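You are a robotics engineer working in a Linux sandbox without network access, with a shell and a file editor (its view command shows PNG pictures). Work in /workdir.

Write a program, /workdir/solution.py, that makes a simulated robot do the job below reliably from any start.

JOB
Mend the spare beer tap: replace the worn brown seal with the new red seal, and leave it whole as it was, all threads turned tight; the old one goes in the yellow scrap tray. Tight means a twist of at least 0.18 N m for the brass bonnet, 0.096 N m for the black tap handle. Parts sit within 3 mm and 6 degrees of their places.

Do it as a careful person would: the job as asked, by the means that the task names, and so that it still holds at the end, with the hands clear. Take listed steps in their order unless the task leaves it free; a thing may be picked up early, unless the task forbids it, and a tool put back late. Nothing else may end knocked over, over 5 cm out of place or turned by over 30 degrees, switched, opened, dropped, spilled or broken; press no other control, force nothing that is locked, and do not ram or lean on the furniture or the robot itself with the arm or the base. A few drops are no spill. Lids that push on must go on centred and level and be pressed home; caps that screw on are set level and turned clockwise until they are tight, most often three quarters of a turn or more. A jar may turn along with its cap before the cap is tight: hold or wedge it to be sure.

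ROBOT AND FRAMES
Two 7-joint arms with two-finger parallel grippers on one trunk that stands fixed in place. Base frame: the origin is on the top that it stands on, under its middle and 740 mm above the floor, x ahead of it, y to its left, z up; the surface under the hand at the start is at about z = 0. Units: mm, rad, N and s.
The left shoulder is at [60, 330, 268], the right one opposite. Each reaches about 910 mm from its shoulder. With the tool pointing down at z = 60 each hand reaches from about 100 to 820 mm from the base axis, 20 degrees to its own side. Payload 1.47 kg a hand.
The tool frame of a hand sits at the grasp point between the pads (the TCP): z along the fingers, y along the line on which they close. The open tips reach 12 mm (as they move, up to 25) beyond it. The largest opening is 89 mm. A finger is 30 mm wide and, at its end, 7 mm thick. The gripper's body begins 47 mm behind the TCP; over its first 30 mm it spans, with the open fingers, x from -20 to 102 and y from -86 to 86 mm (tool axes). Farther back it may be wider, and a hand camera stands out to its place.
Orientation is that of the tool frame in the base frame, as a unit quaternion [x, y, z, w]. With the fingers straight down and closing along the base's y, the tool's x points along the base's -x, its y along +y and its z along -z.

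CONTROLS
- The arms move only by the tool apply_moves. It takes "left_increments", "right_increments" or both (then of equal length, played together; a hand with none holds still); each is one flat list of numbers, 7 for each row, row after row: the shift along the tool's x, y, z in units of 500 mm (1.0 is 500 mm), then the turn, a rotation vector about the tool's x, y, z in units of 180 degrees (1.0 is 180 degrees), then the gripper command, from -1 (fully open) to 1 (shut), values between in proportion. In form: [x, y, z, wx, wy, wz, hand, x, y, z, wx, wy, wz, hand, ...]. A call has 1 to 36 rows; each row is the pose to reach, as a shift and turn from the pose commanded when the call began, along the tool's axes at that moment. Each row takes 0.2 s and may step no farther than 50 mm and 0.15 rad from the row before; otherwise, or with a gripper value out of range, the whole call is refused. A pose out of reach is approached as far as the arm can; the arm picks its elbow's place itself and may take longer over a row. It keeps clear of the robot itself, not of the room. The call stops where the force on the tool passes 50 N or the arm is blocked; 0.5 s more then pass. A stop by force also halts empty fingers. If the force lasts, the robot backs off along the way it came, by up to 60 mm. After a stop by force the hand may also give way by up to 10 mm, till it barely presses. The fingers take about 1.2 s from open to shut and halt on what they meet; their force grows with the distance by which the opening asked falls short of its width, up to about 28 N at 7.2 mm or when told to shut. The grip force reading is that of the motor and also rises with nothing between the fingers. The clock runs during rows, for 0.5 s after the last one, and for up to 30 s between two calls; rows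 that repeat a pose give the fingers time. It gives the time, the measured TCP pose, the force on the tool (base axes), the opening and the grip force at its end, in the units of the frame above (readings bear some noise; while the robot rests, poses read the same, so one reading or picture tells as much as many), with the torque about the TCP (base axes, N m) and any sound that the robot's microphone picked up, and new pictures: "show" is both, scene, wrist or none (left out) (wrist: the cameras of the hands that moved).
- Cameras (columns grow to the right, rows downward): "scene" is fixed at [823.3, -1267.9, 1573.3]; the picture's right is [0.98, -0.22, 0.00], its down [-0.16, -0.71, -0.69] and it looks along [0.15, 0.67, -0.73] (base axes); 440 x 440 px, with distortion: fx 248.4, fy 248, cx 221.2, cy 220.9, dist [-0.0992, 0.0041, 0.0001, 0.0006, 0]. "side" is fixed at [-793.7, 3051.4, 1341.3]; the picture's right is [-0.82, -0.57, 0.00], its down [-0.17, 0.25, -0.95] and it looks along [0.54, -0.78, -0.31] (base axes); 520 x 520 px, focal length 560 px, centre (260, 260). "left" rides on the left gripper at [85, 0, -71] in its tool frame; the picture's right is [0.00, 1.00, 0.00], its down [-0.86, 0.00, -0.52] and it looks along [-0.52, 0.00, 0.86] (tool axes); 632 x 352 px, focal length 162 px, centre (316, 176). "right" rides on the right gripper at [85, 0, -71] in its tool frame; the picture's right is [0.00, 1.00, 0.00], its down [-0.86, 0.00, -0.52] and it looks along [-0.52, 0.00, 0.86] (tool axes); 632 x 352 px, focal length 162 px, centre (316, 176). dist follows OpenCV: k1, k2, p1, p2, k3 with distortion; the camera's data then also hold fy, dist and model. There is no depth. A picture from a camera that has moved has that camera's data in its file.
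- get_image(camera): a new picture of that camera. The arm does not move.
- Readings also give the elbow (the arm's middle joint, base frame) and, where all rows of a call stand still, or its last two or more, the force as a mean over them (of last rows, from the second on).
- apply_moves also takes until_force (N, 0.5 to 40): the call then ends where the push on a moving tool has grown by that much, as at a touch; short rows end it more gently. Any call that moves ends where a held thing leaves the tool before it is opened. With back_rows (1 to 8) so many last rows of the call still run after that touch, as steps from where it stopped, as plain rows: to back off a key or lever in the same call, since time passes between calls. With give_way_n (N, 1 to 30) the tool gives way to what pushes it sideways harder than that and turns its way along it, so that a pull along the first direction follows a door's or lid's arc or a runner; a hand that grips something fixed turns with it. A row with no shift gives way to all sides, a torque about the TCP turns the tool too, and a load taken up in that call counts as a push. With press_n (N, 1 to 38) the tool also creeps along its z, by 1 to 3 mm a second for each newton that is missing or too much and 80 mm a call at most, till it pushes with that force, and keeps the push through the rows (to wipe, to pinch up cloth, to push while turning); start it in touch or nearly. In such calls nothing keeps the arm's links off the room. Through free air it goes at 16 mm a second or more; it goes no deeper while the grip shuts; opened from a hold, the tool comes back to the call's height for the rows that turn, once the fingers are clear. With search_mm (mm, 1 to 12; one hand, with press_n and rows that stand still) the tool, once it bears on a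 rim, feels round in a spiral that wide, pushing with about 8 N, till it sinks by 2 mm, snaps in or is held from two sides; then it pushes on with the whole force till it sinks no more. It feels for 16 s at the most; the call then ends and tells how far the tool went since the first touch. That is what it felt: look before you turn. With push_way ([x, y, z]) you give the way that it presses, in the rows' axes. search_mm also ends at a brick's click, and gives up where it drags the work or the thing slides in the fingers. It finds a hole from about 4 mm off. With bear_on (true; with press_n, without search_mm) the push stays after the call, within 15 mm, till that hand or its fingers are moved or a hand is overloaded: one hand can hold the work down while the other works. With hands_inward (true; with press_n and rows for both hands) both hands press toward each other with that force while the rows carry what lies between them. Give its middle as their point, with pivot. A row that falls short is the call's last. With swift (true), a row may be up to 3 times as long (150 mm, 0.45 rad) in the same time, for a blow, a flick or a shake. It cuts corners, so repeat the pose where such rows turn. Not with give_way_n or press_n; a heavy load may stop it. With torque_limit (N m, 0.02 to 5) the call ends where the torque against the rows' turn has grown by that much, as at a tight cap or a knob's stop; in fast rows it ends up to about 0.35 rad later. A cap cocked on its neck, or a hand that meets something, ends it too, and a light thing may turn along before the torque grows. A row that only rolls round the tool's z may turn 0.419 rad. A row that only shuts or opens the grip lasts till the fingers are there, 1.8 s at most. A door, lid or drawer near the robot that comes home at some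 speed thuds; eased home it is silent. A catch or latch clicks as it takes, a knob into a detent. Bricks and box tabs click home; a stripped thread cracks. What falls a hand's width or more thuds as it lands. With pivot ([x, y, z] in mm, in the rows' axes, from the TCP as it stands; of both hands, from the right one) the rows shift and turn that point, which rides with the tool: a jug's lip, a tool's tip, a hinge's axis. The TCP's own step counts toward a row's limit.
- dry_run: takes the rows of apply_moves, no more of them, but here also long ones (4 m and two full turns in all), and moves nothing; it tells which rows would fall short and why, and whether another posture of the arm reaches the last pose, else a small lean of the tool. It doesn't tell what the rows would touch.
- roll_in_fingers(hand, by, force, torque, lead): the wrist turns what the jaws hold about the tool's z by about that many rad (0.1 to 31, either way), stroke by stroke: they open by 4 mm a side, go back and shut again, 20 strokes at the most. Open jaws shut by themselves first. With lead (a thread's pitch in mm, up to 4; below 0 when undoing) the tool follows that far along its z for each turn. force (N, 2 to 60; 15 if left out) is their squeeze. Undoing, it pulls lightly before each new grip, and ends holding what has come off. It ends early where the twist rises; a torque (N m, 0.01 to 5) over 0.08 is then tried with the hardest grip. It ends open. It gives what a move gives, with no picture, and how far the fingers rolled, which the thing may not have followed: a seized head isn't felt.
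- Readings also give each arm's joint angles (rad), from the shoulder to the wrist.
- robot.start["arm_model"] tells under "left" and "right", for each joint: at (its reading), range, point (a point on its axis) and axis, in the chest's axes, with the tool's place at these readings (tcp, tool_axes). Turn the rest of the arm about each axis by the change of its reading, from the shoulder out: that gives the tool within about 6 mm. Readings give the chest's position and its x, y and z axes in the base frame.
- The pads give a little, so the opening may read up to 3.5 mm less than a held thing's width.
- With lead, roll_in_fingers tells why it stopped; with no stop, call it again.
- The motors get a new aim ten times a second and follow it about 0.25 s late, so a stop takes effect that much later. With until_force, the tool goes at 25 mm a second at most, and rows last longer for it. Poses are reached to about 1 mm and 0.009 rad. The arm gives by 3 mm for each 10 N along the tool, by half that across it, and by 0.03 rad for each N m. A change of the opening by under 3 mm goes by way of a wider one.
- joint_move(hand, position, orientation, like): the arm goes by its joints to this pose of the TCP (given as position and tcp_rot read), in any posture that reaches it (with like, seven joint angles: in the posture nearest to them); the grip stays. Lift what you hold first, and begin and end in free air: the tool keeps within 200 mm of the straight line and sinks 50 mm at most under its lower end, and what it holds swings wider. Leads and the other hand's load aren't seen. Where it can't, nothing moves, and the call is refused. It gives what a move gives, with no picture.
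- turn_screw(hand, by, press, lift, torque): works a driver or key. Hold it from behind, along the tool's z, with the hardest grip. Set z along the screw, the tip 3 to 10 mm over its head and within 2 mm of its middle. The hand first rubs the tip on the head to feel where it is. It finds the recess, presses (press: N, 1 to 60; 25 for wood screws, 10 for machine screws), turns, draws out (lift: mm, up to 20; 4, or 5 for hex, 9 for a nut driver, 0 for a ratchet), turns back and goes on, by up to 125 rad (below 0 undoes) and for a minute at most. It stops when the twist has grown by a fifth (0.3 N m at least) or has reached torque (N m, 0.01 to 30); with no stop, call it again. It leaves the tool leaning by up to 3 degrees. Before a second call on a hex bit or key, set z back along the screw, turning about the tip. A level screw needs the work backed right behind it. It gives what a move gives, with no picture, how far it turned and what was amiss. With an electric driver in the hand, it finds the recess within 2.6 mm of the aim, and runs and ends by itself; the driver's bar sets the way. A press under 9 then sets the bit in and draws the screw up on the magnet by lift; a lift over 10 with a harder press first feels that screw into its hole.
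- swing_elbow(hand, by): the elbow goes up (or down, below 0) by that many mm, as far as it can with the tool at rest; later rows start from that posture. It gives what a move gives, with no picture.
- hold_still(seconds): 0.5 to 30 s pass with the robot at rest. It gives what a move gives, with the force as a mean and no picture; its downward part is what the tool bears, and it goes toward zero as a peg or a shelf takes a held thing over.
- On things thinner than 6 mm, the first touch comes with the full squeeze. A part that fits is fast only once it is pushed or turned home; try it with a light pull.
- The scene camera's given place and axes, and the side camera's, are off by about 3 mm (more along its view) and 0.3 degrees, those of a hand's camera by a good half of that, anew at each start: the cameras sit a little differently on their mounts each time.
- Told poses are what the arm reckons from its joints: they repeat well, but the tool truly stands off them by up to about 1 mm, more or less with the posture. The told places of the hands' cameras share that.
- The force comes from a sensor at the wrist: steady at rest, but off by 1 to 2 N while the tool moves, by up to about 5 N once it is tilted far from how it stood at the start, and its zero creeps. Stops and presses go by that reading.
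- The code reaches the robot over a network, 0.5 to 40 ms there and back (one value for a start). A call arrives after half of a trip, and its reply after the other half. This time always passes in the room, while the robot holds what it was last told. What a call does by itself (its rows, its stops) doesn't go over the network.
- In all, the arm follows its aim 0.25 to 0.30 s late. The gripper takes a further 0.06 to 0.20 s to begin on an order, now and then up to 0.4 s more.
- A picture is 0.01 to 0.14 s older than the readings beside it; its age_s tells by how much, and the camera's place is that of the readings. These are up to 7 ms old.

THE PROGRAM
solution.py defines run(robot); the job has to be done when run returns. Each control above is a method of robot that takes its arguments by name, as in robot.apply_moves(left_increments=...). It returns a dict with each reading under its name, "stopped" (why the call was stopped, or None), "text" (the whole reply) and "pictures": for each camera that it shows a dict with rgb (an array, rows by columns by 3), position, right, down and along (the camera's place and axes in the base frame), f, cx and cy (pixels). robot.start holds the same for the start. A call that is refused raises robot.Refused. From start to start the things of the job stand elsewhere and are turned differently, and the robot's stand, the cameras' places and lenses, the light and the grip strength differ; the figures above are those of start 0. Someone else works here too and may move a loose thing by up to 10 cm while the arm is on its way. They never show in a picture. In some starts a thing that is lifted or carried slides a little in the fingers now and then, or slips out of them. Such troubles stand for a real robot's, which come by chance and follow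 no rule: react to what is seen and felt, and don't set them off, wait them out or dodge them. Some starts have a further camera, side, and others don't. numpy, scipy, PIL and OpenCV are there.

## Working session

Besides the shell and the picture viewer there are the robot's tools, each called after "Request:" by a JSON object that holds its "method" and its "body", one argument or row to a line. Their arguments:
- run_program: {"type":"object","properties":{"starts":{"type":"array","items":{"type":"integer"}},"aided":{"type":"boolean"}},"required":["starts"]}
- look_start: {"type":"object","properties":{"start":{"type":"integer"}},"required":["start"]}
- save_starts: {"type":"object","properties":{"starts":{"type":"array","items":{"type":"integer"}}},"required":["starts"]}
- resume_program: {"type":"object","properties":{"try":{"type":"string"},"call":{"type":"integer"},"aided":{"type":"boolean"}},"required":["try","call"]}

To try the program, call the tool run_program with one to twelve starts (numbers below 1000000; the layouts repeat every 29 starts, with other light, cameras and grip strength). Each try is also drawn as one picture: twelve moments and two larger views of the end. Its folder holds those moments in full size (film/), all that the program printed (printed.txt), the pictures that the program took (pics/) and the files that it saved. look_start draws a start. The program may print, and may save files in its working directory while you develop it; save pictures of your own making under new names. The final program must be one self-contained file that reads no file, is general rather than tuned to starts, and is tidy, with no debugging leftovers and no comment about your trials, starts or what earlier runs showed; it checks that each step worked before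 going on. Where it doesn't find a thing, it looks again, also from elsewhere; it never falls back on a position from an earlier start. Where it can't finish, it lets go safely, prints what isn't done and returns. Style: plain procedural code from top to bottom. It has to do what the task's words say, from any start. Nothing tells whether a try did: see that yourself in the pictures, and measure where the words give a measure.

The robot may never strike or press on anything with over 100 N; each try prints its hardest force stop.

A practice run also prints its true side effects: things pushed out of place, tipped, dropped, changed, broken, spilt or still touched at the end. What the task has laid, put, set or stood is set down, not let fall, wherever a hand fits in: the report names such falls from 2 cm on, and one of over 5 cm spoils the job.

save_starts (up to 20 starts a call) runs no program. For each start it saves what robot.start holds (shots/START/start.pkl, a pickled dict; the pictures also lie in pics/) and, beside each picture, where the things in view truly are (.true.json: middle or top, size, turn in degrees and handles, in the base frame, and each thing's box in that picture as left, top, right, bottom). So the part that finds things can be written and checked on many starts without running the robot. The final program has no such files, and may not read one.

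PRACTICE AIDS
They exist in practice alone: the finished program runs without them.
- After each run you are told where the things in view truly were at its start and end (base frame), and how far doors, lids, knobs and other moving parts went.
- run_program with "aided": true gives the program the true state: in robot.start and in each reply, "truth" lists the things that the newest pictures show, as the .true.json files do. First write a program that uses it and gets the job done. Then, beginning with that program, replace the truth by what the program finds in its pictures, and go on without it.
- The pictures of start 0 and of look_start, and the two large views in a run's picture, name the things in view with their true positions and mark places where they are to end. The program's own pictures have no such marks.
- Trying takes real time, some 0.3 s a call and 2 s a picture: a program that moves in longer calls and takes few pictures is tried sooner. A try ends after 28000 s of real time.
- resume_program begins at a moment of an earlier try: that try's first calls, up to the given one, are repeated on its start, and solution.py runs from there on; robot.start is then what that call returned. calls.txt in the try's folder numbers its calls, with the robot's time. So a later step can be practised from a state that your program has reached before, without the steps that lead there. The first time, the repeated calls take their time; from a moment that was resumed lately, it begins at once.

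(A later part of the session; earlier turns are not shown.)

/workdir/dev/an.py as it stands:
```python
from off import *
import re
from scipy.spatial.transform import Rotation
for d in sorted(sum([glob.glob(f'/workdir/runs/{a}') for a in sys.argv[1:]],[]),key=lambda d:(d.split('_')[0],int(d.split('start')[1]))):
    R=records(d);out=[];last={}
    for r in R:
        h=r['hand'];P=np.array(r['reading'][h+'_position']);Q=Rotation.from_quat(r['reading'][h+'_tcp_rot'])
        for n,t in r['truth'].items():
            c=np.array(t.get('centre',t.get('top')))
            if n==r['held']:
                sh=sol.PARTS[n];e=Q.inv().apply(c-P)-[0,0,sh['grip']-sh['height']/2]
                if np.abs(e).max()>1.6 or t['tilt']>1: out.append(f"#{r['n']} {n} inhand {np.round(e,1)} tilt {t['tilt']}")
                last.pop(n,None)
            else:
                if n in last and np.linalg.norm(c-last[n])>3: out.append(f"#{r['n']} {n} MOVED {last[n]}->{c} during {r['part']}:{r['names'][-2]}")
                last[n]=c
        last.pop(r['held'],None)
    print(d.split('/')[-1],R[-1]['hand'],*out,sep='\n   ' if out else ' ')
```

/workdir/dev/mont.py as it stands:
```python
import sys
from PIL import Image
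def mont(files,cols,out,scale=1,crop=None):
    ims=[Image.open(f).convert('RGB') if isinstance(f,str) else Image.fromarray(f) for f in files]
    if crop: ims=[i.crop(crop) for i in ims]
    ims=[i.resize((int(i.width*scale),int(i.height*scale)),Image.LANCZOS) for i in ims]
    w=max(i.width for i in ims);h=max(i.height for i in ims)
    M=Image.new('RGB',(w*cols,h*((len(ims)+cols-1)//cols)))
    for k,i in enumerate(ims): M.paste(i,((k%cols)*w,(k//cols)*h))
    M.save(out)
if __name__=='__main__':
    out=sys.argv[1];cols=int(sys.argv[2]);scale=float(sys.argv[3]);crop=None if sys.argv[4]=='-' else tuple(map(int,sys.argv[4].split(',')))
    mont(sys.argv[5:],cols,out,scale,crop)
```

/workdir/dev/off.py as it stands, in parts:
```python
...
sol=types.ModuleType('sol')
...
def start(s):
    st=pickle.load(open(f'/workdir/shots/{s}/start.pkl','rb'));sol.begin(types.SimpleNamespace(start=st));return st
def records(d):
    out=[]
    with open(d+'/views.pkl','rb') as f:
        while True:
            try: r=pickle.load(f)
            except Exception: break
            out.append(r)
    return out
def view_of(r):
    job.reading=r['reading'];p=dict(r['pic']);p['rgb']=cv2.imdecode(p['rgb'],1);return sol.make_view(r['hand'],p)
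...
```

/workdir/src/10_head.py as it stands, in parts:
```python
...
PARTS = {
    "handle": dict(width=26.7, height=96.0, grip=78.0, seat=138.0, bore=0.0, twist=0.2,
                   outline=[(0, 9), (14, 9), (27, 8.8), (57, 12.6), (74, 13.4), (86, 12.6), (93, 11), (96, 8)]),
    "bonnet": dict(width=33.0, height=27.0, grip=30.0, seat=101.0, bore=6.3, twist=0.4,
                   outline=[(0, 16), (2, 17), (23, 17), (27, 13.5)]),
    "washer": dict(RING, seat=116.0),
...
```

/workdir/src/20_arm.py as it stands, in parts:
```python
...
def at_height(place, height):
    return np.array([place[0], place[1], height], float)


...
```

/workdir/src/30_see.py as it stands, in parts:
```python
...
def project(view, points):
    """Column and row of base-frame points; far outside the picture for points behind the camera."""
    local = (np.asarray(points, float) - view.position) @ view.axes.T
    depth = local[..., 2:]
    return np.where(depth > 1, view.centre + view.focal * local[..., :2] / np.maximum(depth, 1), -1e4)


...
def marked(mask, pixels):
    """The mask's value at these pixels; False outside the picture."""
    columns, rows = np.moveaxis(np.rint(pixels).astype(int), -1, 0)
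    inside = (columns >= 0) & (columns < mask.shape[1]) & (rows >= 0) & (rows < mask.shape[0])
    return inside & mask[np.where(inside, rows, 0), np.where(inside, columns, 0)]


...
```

View /workdir/view/a.png

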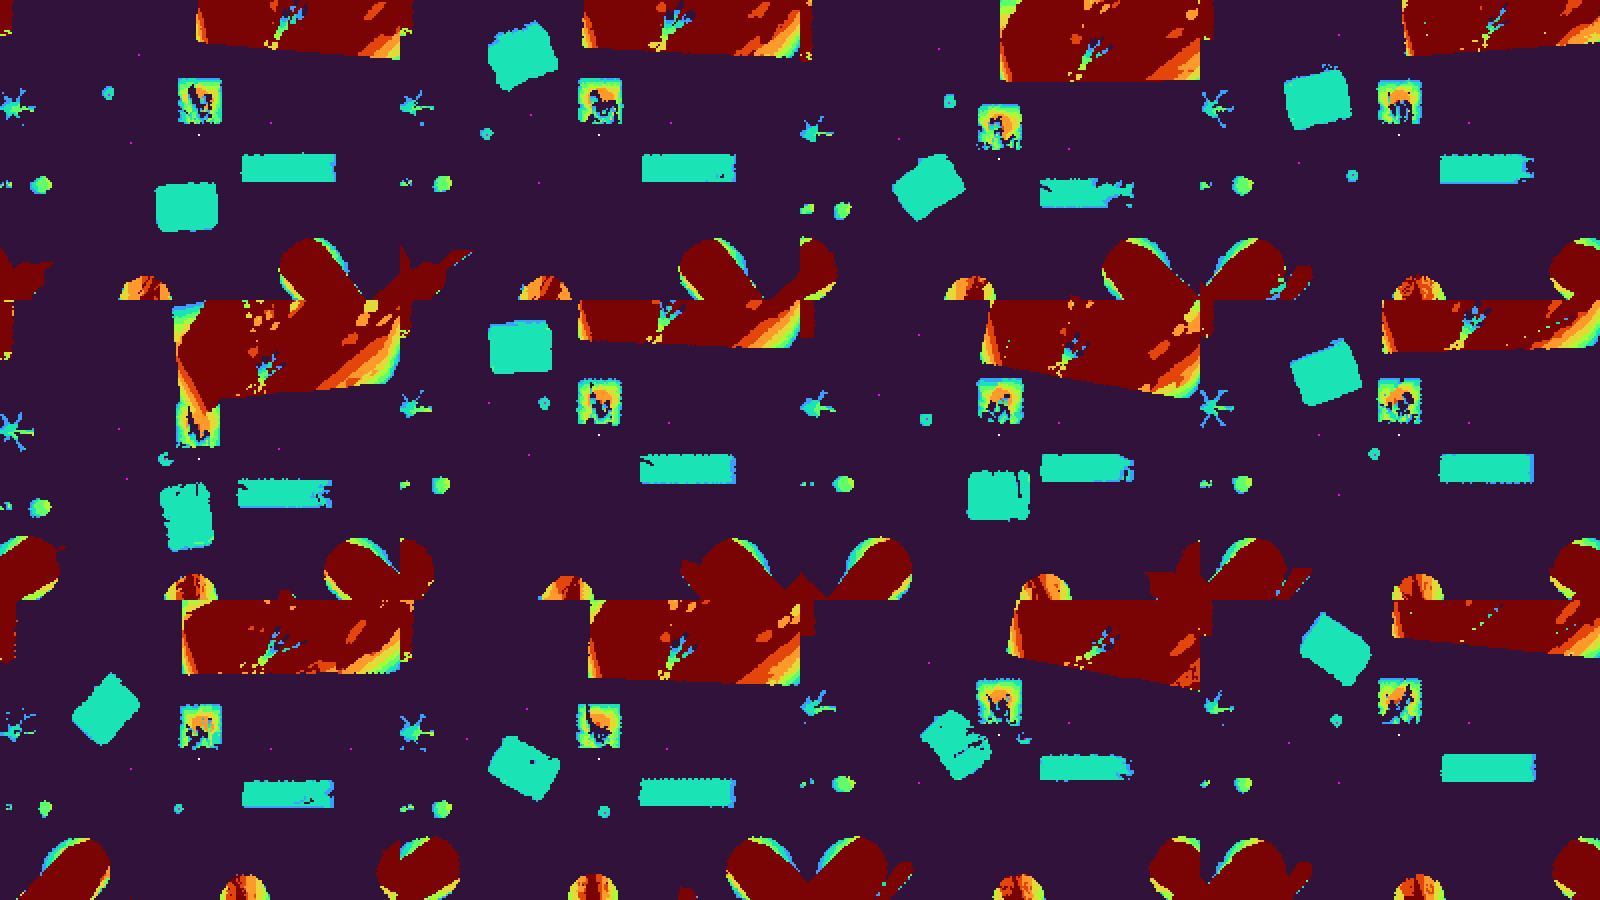

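Request:
{"method": "run_program", "body": {
  "starts": [14,15,16,17,18,19,20,21,22,23,25,26],
  "aided": true
}}

```text
start 14: the program ran to its end; ended at 556 s after 339 calls; force stops 0; side effects: none; picture: runs/014_start14/film.png
truly, at the start (base frame, mm): new red seal middle [207.0, 203.0, 4.0], turned 130.0 degrees; brass bonnet middle [330.0, 90.0, 114.0], turned -90.0 degrees; black tap handle middle [330.0, 90.0, 186.0], turned -90.0 degrees; scrap tray top [162.0, 108.0, 4.0], turned -1.0 degrees; beer tap leaflet middle [522.0, -96.0, 133.0], turned -100.0 degrees; brass salt holder middle [230.0, 395.0, 18.0], turned -90.0 degrees; long black stem middle [230.0, 470.0, 23.0], turned -90.0 degrees
truly, at the end (base frame, mm): new red seal middle [330.0, 90.0, 112.0], turned 21.0 degrees; white lever washer middle [330.0, 90.0, 120.0], turned -67.0 degrees; brass bonnet middle [531.0, 270.0, 14.0], turned -144.0 degrees; black tap handle middle [390.0, 230.0, 48.0], turned -148.0 degrees; worn brown seal middle [165.0, 108.0, 8.0], turned 177.0 degrees; scrap tray top [162.0, 108.0, 4.0], turned -1.0 degrees; clear globe middle [230.0, -510.0, 46.0], turned -90.0 degrees; egg carrier middle [380.0, 460.0, 9.0], turned -90.0 degrees; red vendor lid middle [230.0, -685.0, 16.0], turned -90.0 degrees; black gasket middle [40.0, -685.0, 4.0], turned -90.0 degrees; peanut vendor leaflet middle [459.0, -600.0, 133.0], turned -90.0 degrees; beer tap leaflet middle [522.0, -96.0, 133.0], turned -100.0 degrees; silver top ring middle [40.0, -510.0, 6.0], turned -90.0 degrees; brass salt holder middle [230.0, 395.0, 18.0], turned -90.0 degrees
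Trying again: the bonnet slipped out of the fingers.
Not finished: too many tries with the bonnet.

start 15: the program ran to its end; ended at 693 s after 426 calls; force stops 0; side effects: none; picture: runs/014_start15/film.png
truly, at the start (base frame, mm): new red seal middle [132.0, 33.0, 4.0], turned 143.0 degrees; brass bonnet middle [280.0, -110.0, 114.0], turned -90.0 degrees; black tap handle middle [280.0, -110.0, 186.0], turned -90.0 degrees; scrap tray top [255.0, -48.0, 4.0], turned -110.0 degrees; beer tap leaflet middle [534.0, -354.0, 133.0], turned -84.0 degrees
truly, at the end (base frame, mm): brass bonnet middle [280.0, -110.0, 114.0], turned -42.0 degrees; black tap handle middle [280.0, -110.0, 186.0], turned -31.0 degrees; worn brown seal middle [260.0, -50.0, 8.0], turned -4.0 degrees; scrap tray top [255.0, -48.0, 4.0], turned -110.0 degrees; yellow scrap tray middle [255.0, -48.0, 13.0], turned -110.0 degrees; peg board middle [210.0, -285.0, 10.0], turned -90.0 degrees; clear globe middle [180.0, -710.0, 46.0], turned -90.0 degrees; beer tap leaflet middle [534.0, -354.0, 133.0], turned -84.0 degrees; peanut vendor leaflet middle [409.0, -800.0, 133.0], turned -90.0 degrees; brass salt holder middle [180.0, 195.0, 18.0], turned -90.0 degrees; silver top ring middle [-10.0, -710.0, 6.0], turned -90.0 degrees

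start 16: the program ran to its end; ended at 510 s after 318 calls; force stops 0; side effects: tap washer is still touched; picture: runs/014_start16/film.png
truly, at the start (base frame, mm): new red seal middle [360.0, -31.0, 4.0], turned -2.0 degrees; brass bonnet middle [330.0, 90.0, 114.0], turned -90.0 degrees; black tap handle middle [330.0, 90.0, 186.0], turned -90.0 degrees; scrap tray top [364.0, 255.0, 4.0], turned 10.0 degrees; yellow scrap tray middle [364.0, 255.0, 13.0], turned 10.0 degrees
truly, at the end (base frame, mm): new red seal middle [330.0, 90.0, 112.0], turned 154.0 degrees; white lever washer middle [329.0, 90.0, 285.0], turned -23.0 degrees; brass bonnet middle [330.0, 370.0, 14.0], turned -125.0 degrees; black tap handle middle [551.0, 230.0, 48.0], turned -142.0 degrees; worn brown seal middle [366.0, 255.0, 8.0], turned -105.0 degrees; scrap tray top [364.0, 255.0, 4.0], turned 10.0 degrees; yellow scrap tray middle [364.0, 255.0, 13.0], turned 10.0 degrees; peg board middle [260.0, -85.0, 10.0], turned -90.0 degrees; beer tap leaflet middle [546.0, -116.0, 133.0], turned -92.0 degrees; clear globe middle [230.0, -510.0, 46.0], turned -90.0 degrees; red vendor lid middle [230.0, -685.0, 16.0], turned -90.0 degrees; black gasket middle [40.0, -685.0, 4.0], turned -90.0 degrees; peanut vendor leaflet middle [459.0, -600.0, 133.0], turned -90.0 degrees; brass salt holder middle [230.0, 395.0, 18.0], turned -90.0 degrees; silver top ring middle [40.0, -510.0, 6.0], turned -90.0 degrees
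Trying again: the washer does not go down the stem.
Not finished: too many tries with the washer.

start 17: the program ran to its end; ended at 393 s after 229 calls; force stops 0; side effects: none; picture: runs/014_start17/film.png
truly, at the start (base frame, mm): new red seal middle [297.0, -228.0, 4.0], turned -177.0 degrees; brass bonnet middle [330.0, -210.0, 114.0], turned -90.0 degrees; black tap handle middle [330.0, -210.0, 186.0], turned -90.0 degrees; scrap tray top [146.0, -78.0, 4.0], turned 61.0 degrees
truly, at the end (base frame, mm): new red seal middle [297.0, -228.0, 4.0], turned -177.0 degrees; white lever washer middle [230.0, 10.0, 4.0], turned 10.0 degrees; brass bonnet middle [583.0, -139.0, 14.0], turned 180.0 degrees; black tap handle middle [350.0, -70.0, 48.0], turned -151.0 degrees; worn brown seal middle [145.0, -77.0, 8.0], turned -17.0 degrees; scrap tray top [146.0, -78.0, 4.0], turned 61.0 degrees; yellow scrap tray middle [146.0, -78.0, 13.0], turned 61.0 degrees; brass salt holder middle [230.0, 95.0, 18.0], turned -90.0 degrees; long black stem middle [230.0, 170.0, 23.0], turned -90.0 degrees; blue salt shaker middle [230.0, 505.0, 32.0], turned -90.0 degrees; pulp egg flat middle [320.0, 630.0, 9.0], turned -90.0 degrees; boiled egg middle [388.0, 596.0, 35.0], turned -90.0 degrees; short brass stem middle [230.0, 235.0, 17.0], turned -90.0 degrees; peg board middle [260.0, -385.0, 10.0], turned -90.0 degrees
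Not finished: the new seal is out of reach.

start 18: the program ran to its end; ended at 694 s after 418 calls; force stops 0; side effects: none; picture: runs/014_start18/film.png
truly, at the start (base frame, mm): new red seal middle [269.0, 27.0, 4.0], turned 20.0 degrees; brass bonnet middle [330.0, -110.0, 114.0], turned -90.0 degrees; black tap handle middle [330.0, -110.0, 186.0], turned -90.0 degrees; scrap tray top [199.0, -88.0, 4.0], turned 82.0 degrees
truly, at the end (base frame, mm): new red seal middle [330.0, -110.0, 112.0], turned -37.0 degrees; brass bonnet middle [330.0, -110.0, 114.0], turned -43.0 degrees; black tap handle middle [330.0, -110.0, 186.0], turned -30.0 degrees; worn brown seal middle [196.0, -86.0, 8.0], turned -31.0 degrees; scrap tray top [199.0, -88.0, 4.0], turned 82.0 degrees; yellow scrap tray middle [199.0, -88.0, 13.0], turned 82.0 degrees; peg board middle [260.0, -285.0, 10.0], turned -90.0 degrees; beer tap leaflet middle [568.0, -291.0, 133.0], turned -95.0 degrees; blue salt shaker middle [230.0, 605.0, 32.0], turned -90.0 degrees; brass salt holder middle [230.0, 195.0, 18.0], turned -90.0 degrees; boiled egg middle [388.0, 696.0, 35.0], turned -90.0 degrees; pulp egg flat middle [320.0, 730.0, 9.0], turned -90.0 degrees

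start 19: the program ran to its end; ended at 696 s after 412 calls; force stops 0; side effects: none; picture: runs/014_start19/film.png
truly, at the start (base frame, mm): new red seal middle [343.0, 162.0, 4.0], turned -13.0 degrees; brass bonnet middle [280.0, -10.0, 114.0], turned -90.0 degrees; black tap handle middle [280.0, -10.0, 186.0], turned -90.0 degrees; scrap tray top [159.0, 86.0, 4.0], turned -43.0 degrees; beer tap leaflet middle [535.0, -191.0, 133.0], turned -98.0 degrees; brass salt holder middle [180.0, 295.0, 18.0], turned -90.0 degrees; egg carrier middle [330.0, 360.0, 9.0], turned -90.0 degrees
truly, at the end (base frame, mm): brass bonnet middle [280.0, -10.0, 114.0], turned -50.0 degrees; black tap handle middle [280.0, -10.0, 186.0], turned -30.0 degrees; worn brown seal middle [162.0, 89.0, 8.0], turned -172.0 degrees; scrap tray top [159.0, 86.0, 4.0], turned -43.0 degrees; yellow scrap tray middle [159.0, 86.0, 13.0], turned -43.0 degrees; peg board middle [210.0, -185.0, 10.0], turned -90.0 degrees; clear globe middle [180.0, -610.0, 46.0], turned -90.0 degrees; beer tap leaflet middle [535.0, -191.0, 133.0], turned -98.0 degrees; peanut vendor leaflet middle [409.0, -700.0, 133.0], turned -90.0 degrees; red vendor lid middle [180.0, -785.0, 16.0], turned -90.0 degrees; brass salt holder middle [180.0, 295.0, 18.0], turned -90.0 degrees; silver top ring middle [-10.0, -610.0, 6.0], turned -90.0 degrees

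start 20: the program ran to its end; ended at 686 s after 418 calls; force stops 0; side effects: none; picture: runs/014_start20/film.png
truly, at the start (base frame, mm): new red seal middle [370.0, 113.0, 4.0], turned 114.0 degrees; brass bonnet middle [330.0, -10.0, 114.0], turned -90.0 degrees; black tap handle middle [330.0, -10.0, 186.0], turned -90.0 degrees; scrap tray top [480.0, 129.0, 4.0], turned -86.0 degrees
truly, at the end (base frame, mm): brass bonnet middle [330.0, -10.0, 114.0], turned -44.0 degrees; black tap handle middle [330.0, -10.0, 186.0], turned -30.0 degrees; worn brown seal middle [482.0, 128.0, 8.0], turned -114.0 degrees; scrap tray top [480.0, 129.0, 4.0], turned -86.0 degrees; peg board middle [260.0, -185.0, 10.0], turned -90.0 degrees; yellow scrap tray middle [480.0, 129.0, 13.0], turned -86.0 degrees; clear globe middle [230.0, -610.0, 46.0], turned -90.0 degrees; beer tap leaflet middle [555.0, -247.0, 133.0], turned -95.0 degrees; silver top ring middle [40.0, -610.0, 6.0], turned -90.0 degrees; red vendor lid middle [230.0, -785.0, 16.0], turned -90.0 degrees; brass salt holder middle [230.0, 295.0, 18.0], turned -90.0 degrees; peanut vendor leaflet middle [459.0, -700.0, 133.0], turned -90.0 degrees; black gasket middle [40.0, -785.0, 4.0], turned -90.0 degrees

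start 21: the program crashed; ended at 239 s after 134 calls; force stops 0; side effects: none; picture: runs/014_start21/film.png
truly, at the start (base frame, mm): new red seal middle [324.0, 143.0, 4.0], turned -115.0 degrees; brass bonnet middle [330.0, -110.0, 114.0], turned -90.0 degrees; black tap handle middle [330.0, -110.0, 186.0], turned -90.0 degrees; scrap tray top [364.0, 36.0, 4.0], turned -23.0 degrees
truly, at the end (base frame, mm): new red seal middle [324.0, 143.0, 4.0], turned -115.0 degrees; brass bonnet middle [330.0, -112.0, 136.0], turned -33.0 degrees; black tap handle middle [210.0, -10.0, 48.0], turned -143.0 degrees; scrap tray top [364.0, 36.0, 4.0], turned -23.0 degrees; yellow scrap tray middle [364.0, 36.0, 13.0], turned -23.0 degrees; peg board middle [260.0, -285.0, 10.0], turned -90.0 degrees; beer tap leaflet middle [531.0, -340.0, 133.0], turned -93.0 degrees; blue salt shaker middle [230.0, 605.0, 32.0], turned -90.0 degrees; brass salt holder middle [230.0, 195.0, 18.0], turned -90.0 degrees; boiled egg middle [388.0, 696.0, 35.0], turned -90.0 degrees; pulp egg flat middle [320.0, 730.0, 9.0], turned -90.0 degrees
Trying again: the bonnet slipped out of the fingers.
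Not finished: too many tries with the bonnet.
Traceback (most recent call last):
  File "solution.py", line 940, in run
    carry_out(part, deliver)
    ~~~~~~~~~^^^^^^^^^^^^^^^
  File "solution.py", line 911, in carry_out
    raise Unfinished(f"too many tries with the {part}")
<run_path>.Unfinished: too many tries with the bonnet

During handling of the above exception, another exception occurred:

Traceback (most recent call last):
  File "solution.py", line 1007, in run
    _run(spy)
    ~~~~^^^^^
  File "solution.py", line 944, in run
    list(look_round(job.hand, measured(job.hand)[0]))
    ~~~~^^^^^^^^^^^^^^^^^^^^^^^^^^^^^^^^^^^^^^^^^^^^^
  File "solution.py", line 558, in look_round
    if travel(hand, at_height(place, 310), pointing(easy_yaw(hand, place) + turn)):
       ~~~~~~^^^^^^^^^^^^^^^^^^^^^^^^^^^^^^^^^^^^^^^^^^^^^^^^^^^^^^^^^^^^^^^^^^^^^
  File "solution.py", line 248, in travel
    return swing_to(hand, at_height(lead_in(position, rotation), max(position[2], TRAVEL_HEIGHT)), rotation)
  File "solution.py", line 226, in swing_to
    raise Setback(stop)
<run_path>.Setback: stopped (right hand): the held thing left the tool; the commanded pose is now the measured one

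start 22: the program ran to its end; ended at 714 s after 436 calls; force stops 0; side effects: none; picture: runs/014_start22/film.png
truly, at the start (base frame, mm): new red seal middle [135.0, -4.0, 4.0], turned -6.0 degrees; brass bonnet middle [280.0, -60.0, 114.0], turned -90.0 degrees; black tap handle middle [280.0, -60.0, 186.0], turned -90.0 degrees; scrap tray top [314.0, 107.0, 4.0], turned 175.0 degrees; beer tap leaflet middle [521.0, -248.0, 133.0], turned -97.0 degrees
truly, at the end (base frame, mm): brass bonnet middle [280.0, -60.0, 114.0], turned -46.0 degrees; black tap handle middle [280.0, -60.0, 186.0], turned -30.0 degrees; worn brown seal middle [320.0, 108.0, 8.0], turned -130.0 degrees; scrap tray top [314.0, 107.0, 4.0], turned 175.0 degrees; yellow scrap tray middle [314.0, 107.0, 13.0], turned 175.0 degrees; peg board middle [210.0, -235.0, 10.0], turned -90.0 degrees; clear globe middle [180.0, -660.0, 46.0], turned -90.0 degrees; beer tap leaflet middle [521.0, -248.0, 133.0], turned -97.0 degrees; peanut vendor leaflet middle [409.0, -750.0, 133.0], turned -90.0 degrees; brass salt holder middle [180.0, 245.0, 18.0], turned -90.0 degrees; red vendor lid middle [180.0, -835.0, 16.0], turned -90.0 degrees; silver top ring middle [-10.0, -660.0, 6.0], turned -90.0 degrees

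start 23: the program ran to its end; ended at 687 s after 415 calls; force stops 0; side effects: none; picture: runs/014_start23/film.png
truly, at the start (base frame, mm): new red seal middle [318.0, 114.0, 4.0], turned 108.0 degrees; brass bonnet middle [330.0, 40.0, 114.0], turned -90.0 degrees; black tap handle middle [330.0, 40.0, 186.0], turned -90.0 degrees; scrap tray top [472.0, 205.0, 4.0], turned -89.0 degrees; brass salt holder middle [230.0, 345.0, 18.0], turned -90.0 degrees; yellow scrap tray middle [472.0, 205.0, 13.0], turned -89.0 degrees; long black stem middle [230.0, 420.0, 23.0], turned -90.0 degrees
truly, at the end (base frame, mm): new red seal middle [330.0, 40.0, 112.0], turned 3.0 degrees; brass bonnet middle [330.0, 40.0, 114.0], turned -42.0 degrees; black tap handle middle [330.0, 40.0, 186.0], turned -31.0 degrees; scrap tray top [472.0, 206.0, 4.0], turned -89.0 degrees; peg board middle [260.0, -135.0, 10.0], turned -90.0 degrees; yellow scrap tray middle [472.0, 206.0, 13.0], turned -89.0 degrees; beer tap leaflet middle [569.0, -145.0, 133.0], turned -87.0 degrees; blue salt shaker middle [230.0, 755.0, 32.0], turned -90.0 degrees; brass salt holder middle [230.0, 345.0, 18.0], turned -90.0 degrees; short brass stem middle [230.0, 485.0, 17.0], turned -90.0 degrees; egg stand foot middle [350.0, 620.0, 65.0], turned -90.0 degrees; long black stem middle [230.0, 420.0, 23.0], turned -90.0 degrees

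start 25: the program crashed; ended at 350 s after 193 calls; force stops 0; side effects: none; picture: runs/014_start25/film.png
truly, at the start (base frame, mm): new red seal middle [326.0, 2.0, 4.0], turned -50.0 degrees; brass bonnet middle [280.0, 90.0, 114.0], turned -90.0 degrees; black tap handle middle [280.0, 90.0, 186.0], turned -90.0 degrees; scrap tray top [250.0, 269.0, 4.0], turned -96.0 degrees; beer tap leaflet middle [485.0, -71.0, 133.0], turned -90.0 degrees
truly, at the end (base frame, mm): new red seal middle [326.0, 2.0, 4.0], turned -50.0 degrees; brass bonnet middle [340.0, 190.0, 14.0], turned -118.0 degrees; black tap handle middle [280.0, -169.0, 48.0], turned -168.0 degrees; worn brown seal middle [253.0, 267.0, 8.0], turned -53.0 degrees; scrap tray top [250.0, 269.0, 4.0], turned -96.0 degrees; yellow scrap tray middle [250.0, 269.0, 13.0], turned -96.0 degrees; brass salt holder middle [180.0, 395.0, 18.0], turned -90.0 degrees; long black stem middle [180.0, 470.0, 23.0], turned -90.0 degrees; egg carrier middle [330.0, 460.0, 9.0], turned -90.0 degrees; short brass stem middle [180.0, 535.0, 17.0], turned -90.0 degrees; blue salt shaker middle [180.0, 805.0, 32.0], turned -90.0 degrees; peg board middle [210.0, -85.0, 10.0], turned -90.0 degrees; egg stand foot middle [300.0, 670.0, 65.0], turned -90.0 degrees; beer tap leaflet middle [485.0, -71.0, 133.0], turned -90.0 degrees
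Trying again: the right hand could not reach.
Not finished: too many tries with the new seal.
Traceback (most recent call last):
  File "solution.py", line 940, in run
    carry_out(part, deliver)
    ~~~~~~~~~^^^^^^^^^^^^^^^
  File "solution.py", line 911, in carry_out
    raise Unfinished(f"too many tries with the {part}")
<run_path>.Unfinished: too many tries with the new seal

During handling of the above exception, another exception occurred:

Traceback (most recent call last):
  File "solution.py", line 1007, in run
    _run(spy)
    ~~~~^^^^^
  File "solution.py", line 944, in run
    list(look_round(job.hand, measured(job.hand)[0]))
    ~~~~^^^^^^^^^^^^^^^^^^^^^^^^^^^^^^^^^^^^^^^^^^^^^
  File "solution.py", line 558, in look_round
    if travel(hand, at_height(place, 310), pointing(easy_yaw(hand, place) + turn)):
       ~~~~~~^^^^^^^^^^^^^^^^^^^^^^^^^^^^^^^^^^^^^^^^^^^^^^^^^^^^^^^^^^^^^^^^^^^^^
  File "solution.py", line 248, in travel
    return swing_to(hand, at_height(lead_in(position, rotation), max(position[2], TRAVEL_HEIGHT)), rotation)
  File "solution.py", line 214, in swing_to
    withdraw(hand)
    ~~~~~~~~^^^^^^
  File "solution.py", line 206, in withdraw
    move_to_height(hand, TRAVEL_HEIGHT, pace=30)
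    ~~~~~~~~~~~~~~^^^^^^^^^^^^^^^^^^^^^^^^^^^^^^
  File "solution.py", line 167, in move_to_height
    return move(hand, at_height(job.aims[hand][0], height), **how)
  File "solution.py", line 161, in move
    raise Setback(stop or f"the {hand} hand could not reach")
<run_path>.Setback: the right hand could not reach

start 26: the program ran to its end; ended at 669 s after 408 calls; force stops 0; side effects: none; picture: runs/014_start26/film.png
truly, at the start (base frame, mm): new red seal middle [121.0, 86.0, 4.0], turned -145.0 degrees; brass bonnet middle [280.0, -110.0, 114.0], turned -90.0 degrees; black tap handle middle [280.0, -110.0, 186.0], turned -90.0 degrees; scrap tray top [269.0, 61.0, 4.0], turned 130.0 degrees; beer tap leaflet middle [471.0, -311.0, 133.0], turned -103.0 degrees; yellow scrap tray middle [269.0, 61.0, 13.0], turned 130.0 degrees; egg carrier middle [330.0, 260.0, 9.0], turned -90.0 degrees
truly, at the end (base frame, mm): brass bonnet middle [280.0, -110.0, 114.0], turned -42.0 degrees; black tap handle middle [280.0, -110.0, 186.0], turned -30.0 degrees; scrap tray top [269.0, 61.0, 4.0], turned 130.0 degrees; yellow scrap tray middle [269.0, 61.0, 13.0], turned 130.0 degrees; beer tap leaflet middle [471.0, -311.0, 133.0], turned -103.0 degrees; peg board middle [210.0, -285.0, 10.0], turned -90.0 degrees; clear globe middle [180.0, -710.0, 46.0], turned -90.0 degrees; peanut vendor leaflet middle [409.0, -800.0, 133.0], turned -90.0 degrees; brass salt holder middle [180.0, 195.0, 18.0], turned -90.0 degrees; silver top ring middle [-10.0, -710.0, 6.0], turned -90.0 degrees
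```

```bash
cd /workdir/dev; python3 an.py '014*'; cd ..; for s in 14 16 18 20; do for p in bonnet handle; do echo -n "$s $p: "; grep "$p.*tighten" runs/014_start$s/trace.txt | grep -o "Mz [-0-9.]*" | cut -c4- | tr '\n' ' '; echo; done; done
```

```text
014_start14
   left
   #217 worn seal inhand [-0.1 -0.2 -0.4] tilt 2
   #220 worn seal inhand [-0.   0.2 -0.6] tilt 2
014_start15
   left
   #242 new seal inhand [ 0.4  0.1 -1.1] tilt 2
   #247 new seal inhand [ 0.1  0.3 -1.2] tilt 2
014_start16
   left
   #272 washer inhand [0.1 0.1 3. ] tilt 0
014_start17
   right
   #148 bonnet MOVED [510. -90.  14.]->[ 583. -139.   14.] during bonnet:calib
014_start18 right
014_start19
   left
   #209 worn seal inhand [ 0.4 -0.3 -0.5] tilt 2
   #212 worn seal inhand [-0.2 -0.5 -0.6] tilt 2
   #234 new seal inhand [ 0.7 -0.2 -0. ] tilt 2
   #239 new seal inhand [ 0.5 -0.6  0.1] tilt 2
014_start20 left
014_start21 right
014_start22
   left
   #242 new seal inhand [ 0.2 -0.1 -1.4] tilt 3
   #247 new seal inhand [ 1.7  0.2 -0.2] tilt 3
014_start23 right
014_start25
   right
   #173 washer MOVED [300. -70.   4.]->[ 357. -137.    4.] during worn seal:lower_round
   #177 worn seal inhand [-0.4 -0.4 -0.9] tilt 2
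014_start26
   left
   #226 new seal inhand [ 0.4 -0.4 -0.8] tilt 2
   #231 new seal inhand [ 0.1  0.5 -0.5] tilt 2
14 bonnet: 
14 handle: 
16 bonnet: 
16 handle: 
18 bonnet: -0.01 0.2 0.03 0.26 0.29 0.38 0.21 0.48 0.21 0.09 0.05 0.0 
18 handle: 0.0 0.11 0.12 0.13 0.14 0.14 0.15 0.16 0.16 0.17 0.16 0.17 0.17 0.17 0.16 0.16 0.16 0.18 0.22 0.25 0.27 0.24 -0.01 
20 bonnet: -0.07 0.22 0.27 0.0 0.08 0.41 0.11 -0.04 -0.02 -0.02 
20 handle: -0.02 0.13 0.12 0.14 0.13 0.15 0.15 0.16 0.17 0.15 0.17 0.15 0.15 0.16 0.32 0.32 0.32 0.23 -0.02 
```

```bash
cd /workdir; for s in 14 21 25; do echo == $s; grep -B7 -A4 -m1 "#####" runs/014_start$s/trace.txt | cut -c1-260; done; echo; grep -A12 "^272 " runs/014_start16/trace.txt | cut -c1-160 | head -8; grep -B6 "^272 " runs/014_start16/trace.txt | cut -c1-160
```

```text
== 14
323 534.5 l bonnet:pick_up [529.9, 270.1, 57.9] e -0.1 173.0 F [0.0, 0.2, 0.0] Mz -0.01 op 46.1 0.0  
324 538.1 l bonnet:pick_up [530.3, 270.1, 29.9] e -0.1 173.0 F [-0.1, 0.4, 0.5] Mz -0.01 op 46.1 0.1  
325 539.5 l bonnet:pick_up/shut_on/set_jaws [530.3, 270.2, 30.0] e 0.0 172.5 F [-0.1, 0.7, 0.0] Mz 0.0 op 32.8 27.9  
326 540.9 l bonnet:pick_up [530.0, 270.3, 60.1] e -0.1 172.5 F [-0.2, 0.4, -1.0] Mz -0.01 op 32.8 27.8  
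327 PIC l bonnet:pick_up/look true [530.0, 270.0, 44.0] yaw -139.0 tilt 0 in tool [ 0.1  0.3 16.1]
328 542.8 l bonnet:travel/swing_to/withdraw [532.0, 270.1, 227.2] e 0.9 172.5 F [0.6, 0.5, 3.3] Mz -0.03 op 0.0 21.9 stopped in row 8 (left hand): the held thing left the tool; the commanded pose is now the measured one 
329 544.4 l bonnet:travel/swing_to/withdraw [529.7, 270.5, 222.6] e 0.2 172.5 F [0.0, 0.3, -0.1] Mz -0.01 op 0.0 21.9  
##### Trying again: the bonnet slipped out of the fingers.
##### Not finished: too many tries with the bonnet.
330 545.5 l None:travel/swing_to/withdraw [530.0, 270.5, 285.7] e 0.4 172.5 F [0.3, 0.4, 0.0] Mz -0.02 op 0.0 21.6  
331 548.9 l None:look_round/travel/swing_to [529.9, 270.4, 310.8] e -0.1 41.0 F [0.0, 0.6, -0.3] Mz -0.01 op 0.0 21.6  
332 PIC l None:look_round/look 
== 21
126 221.8 r bonnet:take_off/unscrew/grip_anew [329.9, -110.1, 134.8] e -0.2 76.4 F [0.1, -0.2, -0.3] Mz -0.01 op 46.0 0.1  
127 223.1 r bonnet:grip_anew/shut_on/set_jaws [330.0, -110.1, 134.8] e -0.2 76.4 F [0.4, -0.2, -0.1] Mz -0.01 op 33.5 28.0  
128 230.6 r bonnet:take_off/unscrew [329.9, -110.2, 135.8] e -0.1 1.7 F [0.1, 0.1, -0.4] Mz -0.01 op 33.5 28.2  
129 231.7 r bonnet:take_off/unscrew/comes_away [329.7, -110.0, 138.4] e -0.1 1.6 F [0.2, -0.1, -1.0] Mz -0.01 op 33.5 27.5  
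130 235.7 r bonnet:take_off [329.6, -110.4, 189.1] e -0.1 1.6 F [0.1, 0.0, -1.0] Mz -0.02 op 33.5 27.5  
131 PIC r bonnet:take_off/look true [330.0, -110.0, 172.0] yaw -30.0 tilt 0 in tool [-0.4  0.4 17.1]
132 237.1 r bonnet:travel/swing_to/withdraw [330.2, -109.8, 290.1] e -0.1 1.6 F [0.0, 0.1, -0.7] Mz -0.02 op 4.8 1.0  
##### Trying again: the bonnet slipped out of the fingers.
##### Not finished: too many tries with the bonnet.
133 237.9 r None:look_round/travel/swing_to [330.4, -109.7, 290.1] e -0.1 1.5 F [0.0, 0.1, -0.2] Mz -0.02 op 0.0 15.5 stopped (right hand): the held thing left the tool; the commanded pose is now the measured one 
134 239.4 r None:look_round/travel/swing_to [330.4, -109.7, 290.1] e -0.1 1.5 F [0.1, 0.1, -0.6] Mz -0.03 op 0.0 15.1  
== 25
185 340.9 r worn seal:lay_in_tray/set_down [253.2, 267.4, 30.1] e 0.0 -107.8 F [-0.1, 0.4, 0.3] Mz 0.0 op 22.0 27.6 TOUCH 
186 342.1 r worn seal:set_down/release/set_jaws [253.2, 267.4, 30.1] e 0.0 -107.8 F [0.0, 0.2, 0.0] Mz -0.01 op 35.3 0.1  
187 343.6 r worn seal:lay_in_tray/set_down [253.4, 266.5, 79.9] e 0.0 -107.8 F [0.3, 0.0, -0.4] Mz 0.0 op 35.3 0.1  
188 PIC r worn seal:lay_in_tray/set_down/look true [253.0, 267.0, 8.0] yaw -53.0 tilt 0 in tool [ 0.3 -0.7 71.9]
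189 344.8 r new seal:pick_up/set_jaws [253.3, 266.7, 79.8] e 0.0 -107.8 F [0.1, 0.0, -0.4] Mz 0.01 op 35.3 0.0  
190 346.1 r new seal:travel/swing_to/withdraw [253.0, 266.7, 195.8] e 0.0 -107.8 F [0.2, 0.1, 0.0] Mz 0.01 op 35.3 0.1  ['right hand out of reach, approached as far as the arm can: row 4 (row 4: the arm would meet the other arm; short by 4.0 mm and 0.0 rad)']
191 347.7 r new seal:travel/swing_to/withdraw [252.9, 267.0, 196.2] e 0.0 -107.8 F [0.1, 0.0, -0.3] Mz 0.01 op 35.3 0.0  
##### Trying again: the right hand could not reach.
##### Not finished: too many tries with the new seal.
192 348.4 r None:travel/swing_to/withdraw [252.9, 267.0, 196.2] e 0.0 -107.8 F [0.1, 0.1, -0.2] Mz 0.0 op 35.3 0.0  ['right hand out of reach, approached as far as the arm can: row 1 (row 1: the arm would meet the other arm; short by 24.0 mm and 0.0 rad)']
193 350.0 r None:travel/swing_to/withdraw [252.9, 267.0, 196.2] e 0.0 -107.8 F [0.1, 0.2, -0.2] Mz 0.0 op 35.3 0.0  

272 PIC l washer:put_on/look true [330.0, 90.0, 173.0] yaw -112.0 tilt 0 in tool [ 0.1  0.1 25.6]
273 458.4 l washer:put_on [329.8, 90.2, 178.8] e 0.1 -179.1 F [-0.7, -0.1, -0.4] Mz 0.02 op 20.7 28.0  
274 459.1 l washer:put_on/lower_onto_stem [329.9, 90.2, 179.2] e 0.1 -179.1 F [-0.5, -0.3, -0.7] Mz 0.02 op 20.7 27.7  
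275 461.9 l washer:put_on/lower_onto_stem [330.3, 89.8, 165.9] e 0.1 -179.1 F [-0.7, 0.0, 0.1] Mz 0.01 op 20.7 28.2 TOUCH 
276 462.7 l washer:put_on/lower_onto_stem [330.1, 89.9, 167.5] e 0.1 -179.1 F [-0.3, 0.0, -0.3] Mz -0.01 op 20.7 28.1  
277 463.4 l washer:put_on/lower_onto_stem [330.2, 89.8, 167.9] e 0.1 -179.1 F [-0.2, 0.2, -0.5] Mz 0.0 op 20.7 28.2  
278 467.5 l washer:put_on/lower_onto_stem [330.1, 89.8, 145.9] e 0.1 -179.1 F [-0.1, 0.0, 0.3] Mz 0.01 op 20.7 27.7 TOUCH 
279 468.2 l washer:put_on/lower_onto_stem [330.0, 90.0, 147.8] e 0.2 -179.1 F [-0.1, -0.3, -0.5] Mz 0.01 op 20.7 28.1  
266 450.1 l washer:pick_up [470.6, 350.2, 57.6] e -0.0 -177.0 F [-0.4, -0.1, -0.4] Mz 0.01 op 22.4 27.9  
267 PIC l washer:pick_up/look true [471.0, 350.0, 34.0] yaw -88.0 tilt 0 in tool [ 0.4  0.2 23.6]
268 452.3 l washer:travel/swing_to/withdraw [469.3, 350.3, 290.5] e -0.1 -177.0 F [-0.1, -0.4, -0.7] Mz 0.01 op 20.7 28.1  
269 454.0 l washer:go_over_tap/travel/swing_to [329.7, 90.0, 290.5] e 0.2 138.3 F [-0.4, -0.2, -0.5] Mz 0.01 op 20.7 27.6  
270 455.2 l washer:put_on/go_over_tap [330.3, 90.0, 290.0] e 0.1 -179.1 F [-0.1, 0.0, -0.3] Mz 0.01 op 20.7 28.4  
271 456.8 l washer:put_on/go_over_tap [329.8, 90.1, 198.6] e 0.1 -179.1 F [-0.3, 0.0, -0.2] Mz 0.01 op 20.7 27.5  
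272 PIC l washer:put_on/look true [330.0, 90.0, 173.0] yaw -112.0 tilt 0 in tool [ 0.1  0.1 25.6]
```

```bash
cd /workdir && cat > src/60_fit.py <<'E'
# ---------------------------------------------------------------- fitting a part's shape to a picture

def visible_edges(part, foot, upward, eye):
    """The curves that a part shows to an eye: its outline first, then the rim and the hole of its top."""
    shape = PARTS[part]
    heights, radii = np.array(shape["outline"], float).T
    level = (eye - foot) @ upward
    toward = eye - foot - level * upward
    distance = np.linalg.norm(toward)
    slopes = np.diff(radii) / np.diff(heights)
    grazing = np.arccos(np.clip((radii[:-1] + slopes * (level - heights[:-1])) / distance, -1, 1))
    half = np.c_[heights.repeat(2), radii.repeat(2), np.r_[0, grazing.repeat(2), np.pi]]
    paths = [np.r_[half[::-1] * [1, 1, -1], half]]
    if shape["bore"] and level > heights[-1]:
        paths += [np.array([(heights[-1], radius, -reach), (heights[-1], radius, reach)])
                  for radius, reach in ((radii[-1], grazing[-1]), (shape["bore"], np.pi))]
    frame = np.array([toward / distance, np.cross(upward, toward) / distance, upward])
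    curves = []
    for path in paths:
        steps = np.diff(path, axis=0)
        along = np.r_[0, np.cumsum(np.hypot(steps[:, 0], steps[:, 1]) + path[1:, 1] * np.abs(steps[:, 2]))]
        stations = np.linspace(0, along[-1], int(along[-1]) + 2)
        height, radius, angle = (np.interp(stations, along, values) for values in path.T)
        curves.append(foot + np.c_[radius * np.cos(angle), radius * np.sin(angle), height] @ frame)
    return curves


def edge_match(view, part, foot, upward, shifts):
    """For each shift of a part, how sharply the picture's colour changes across the part's edges."""
    curves = visible_edges(part, foot, upward, view.position)
    points = np.concatenate(curves)
    normals = np.concatenate([np.gradient(project(view, curve), axis=0)[:, ::-1] * [1, -1] for curve in curves])
    normals /= np.linalg.norm(normals, axis=1, keepdims=True) + 1e-9
    shown = marked(view.free, project(view, points))
    if not shown.any():
        return np.zeros(len(shifts))
    pixels = project(view, points[shown] + shifts[:, None])
    sides = [cv2.remap(view.rgb.astype(np.float32), (pixels + side * normals[shown]).astype(np.float32), None,
                       cv2.INTER_CUBIC, borderMode=cv2.BORDER_REPLICATE) for side in (0.7, -0.7)]
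    return (np.linalg.norm((sides[0] - sides[1]) @ MIX, axis=-1) ** POW).mean(axis=1)


MIX = np.eye(3)
POW = 0.5


def best_shift(match, directions, span):
    """The shift along two directions, within span, for which match is greatest, and that match."""
    best = np.zeros(3)
    for reach, step in ((span, 0.5), (0.5, 0.1)):
        ticks = np.arange(-reach, reach + step / 2, step)
        shifts = best + np.array(np.meshgrid(ticks, ticks)).reshape(2, -1).T @ directions
        scores = match(shifts)
        best = shifts[scores.argmax()]
    return best, scores.max()


E
cd dev; cat >> off.py <<'E'
def draw(v,part,foot,up=None,size=(90,120),z=6):
    up=sol.UP if up is None else up
    c=np.rint(sol.project(v,foot+up*sol.PARTS[part]['height']/2)).astype(int);o=c-np.array(size)//2
    im=cv2.getRectSubPix(v.rgb,size,(float(o[0]+(size[0]-1)/2),float(o[1]+(size[1]-1)/2)));im=cv2.resize(im,None,fx=z,fy=z,interpolation=cv2.INTER_CUBIC)
    for cu in sol.visible_edges(part,foot,up,v.position):
        P=sol.project(v,cu)[::2];fr=sol.marked(v.free,P)
        for p,f in zip((P-o+.5)*z-.5,fr): cv2.circle(im,tuple(np.rint(p).astype(int).tolist()),1 if z>4 else 0,(0,255,0) if f else (0,120,255),-1)
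    return im
def allruns(pat='01[234]_*'): return sorted(glob.glob('/workdir/runs/'+pat),key=lambda d:(d.split('_')[0],int(d.split('start')[1])))
def load(d):
    s=int(d.split('start')[1]);st=start(s%29);R=records(d)
    for r in R:
        if 'find_tap' in r['names']: view_of(r)
    return s,R
E
cat > t7.py <<'E'
from off import *
ims=[];XY=np.eye(3)[:2]
for d in allruns()[3:4]+allruns()[7:8]:
    s,R=load(d)
    for part in('washer','bonnet','handle'):
        r=[r for r in R if r['part']==part and r['names'][-2]=='calib'][1]
        v=view_of(r);foot=sol.at_height(r['truth'][part]['centre'],0)
        sh,sc=sol.best_shift(lambda S:sol.edge_match(v,part,foot,sol.UP,S),XY,6);print(part,sh,sc)
        ims.append(draw(v,part,foot+sh,size=(60,76),z=8))
mont(ims,3,'/workdir/view/a.png')
E
python3 t7.py
```

```text
washer [ 1.5 -1.   0. ] 8.054778832326212
bonnet [1.3 1.3 0. ] 5.963605590820772
handle [1.2 0.1 0. ] 8.729404152531055
washer [0.4 1.4 0. ] 8.977610883777876
bonnet [-0.2  1.2  0. ] 6.353882401371466
handle [0.2 1.5 0. ] 7.125883437628483
```

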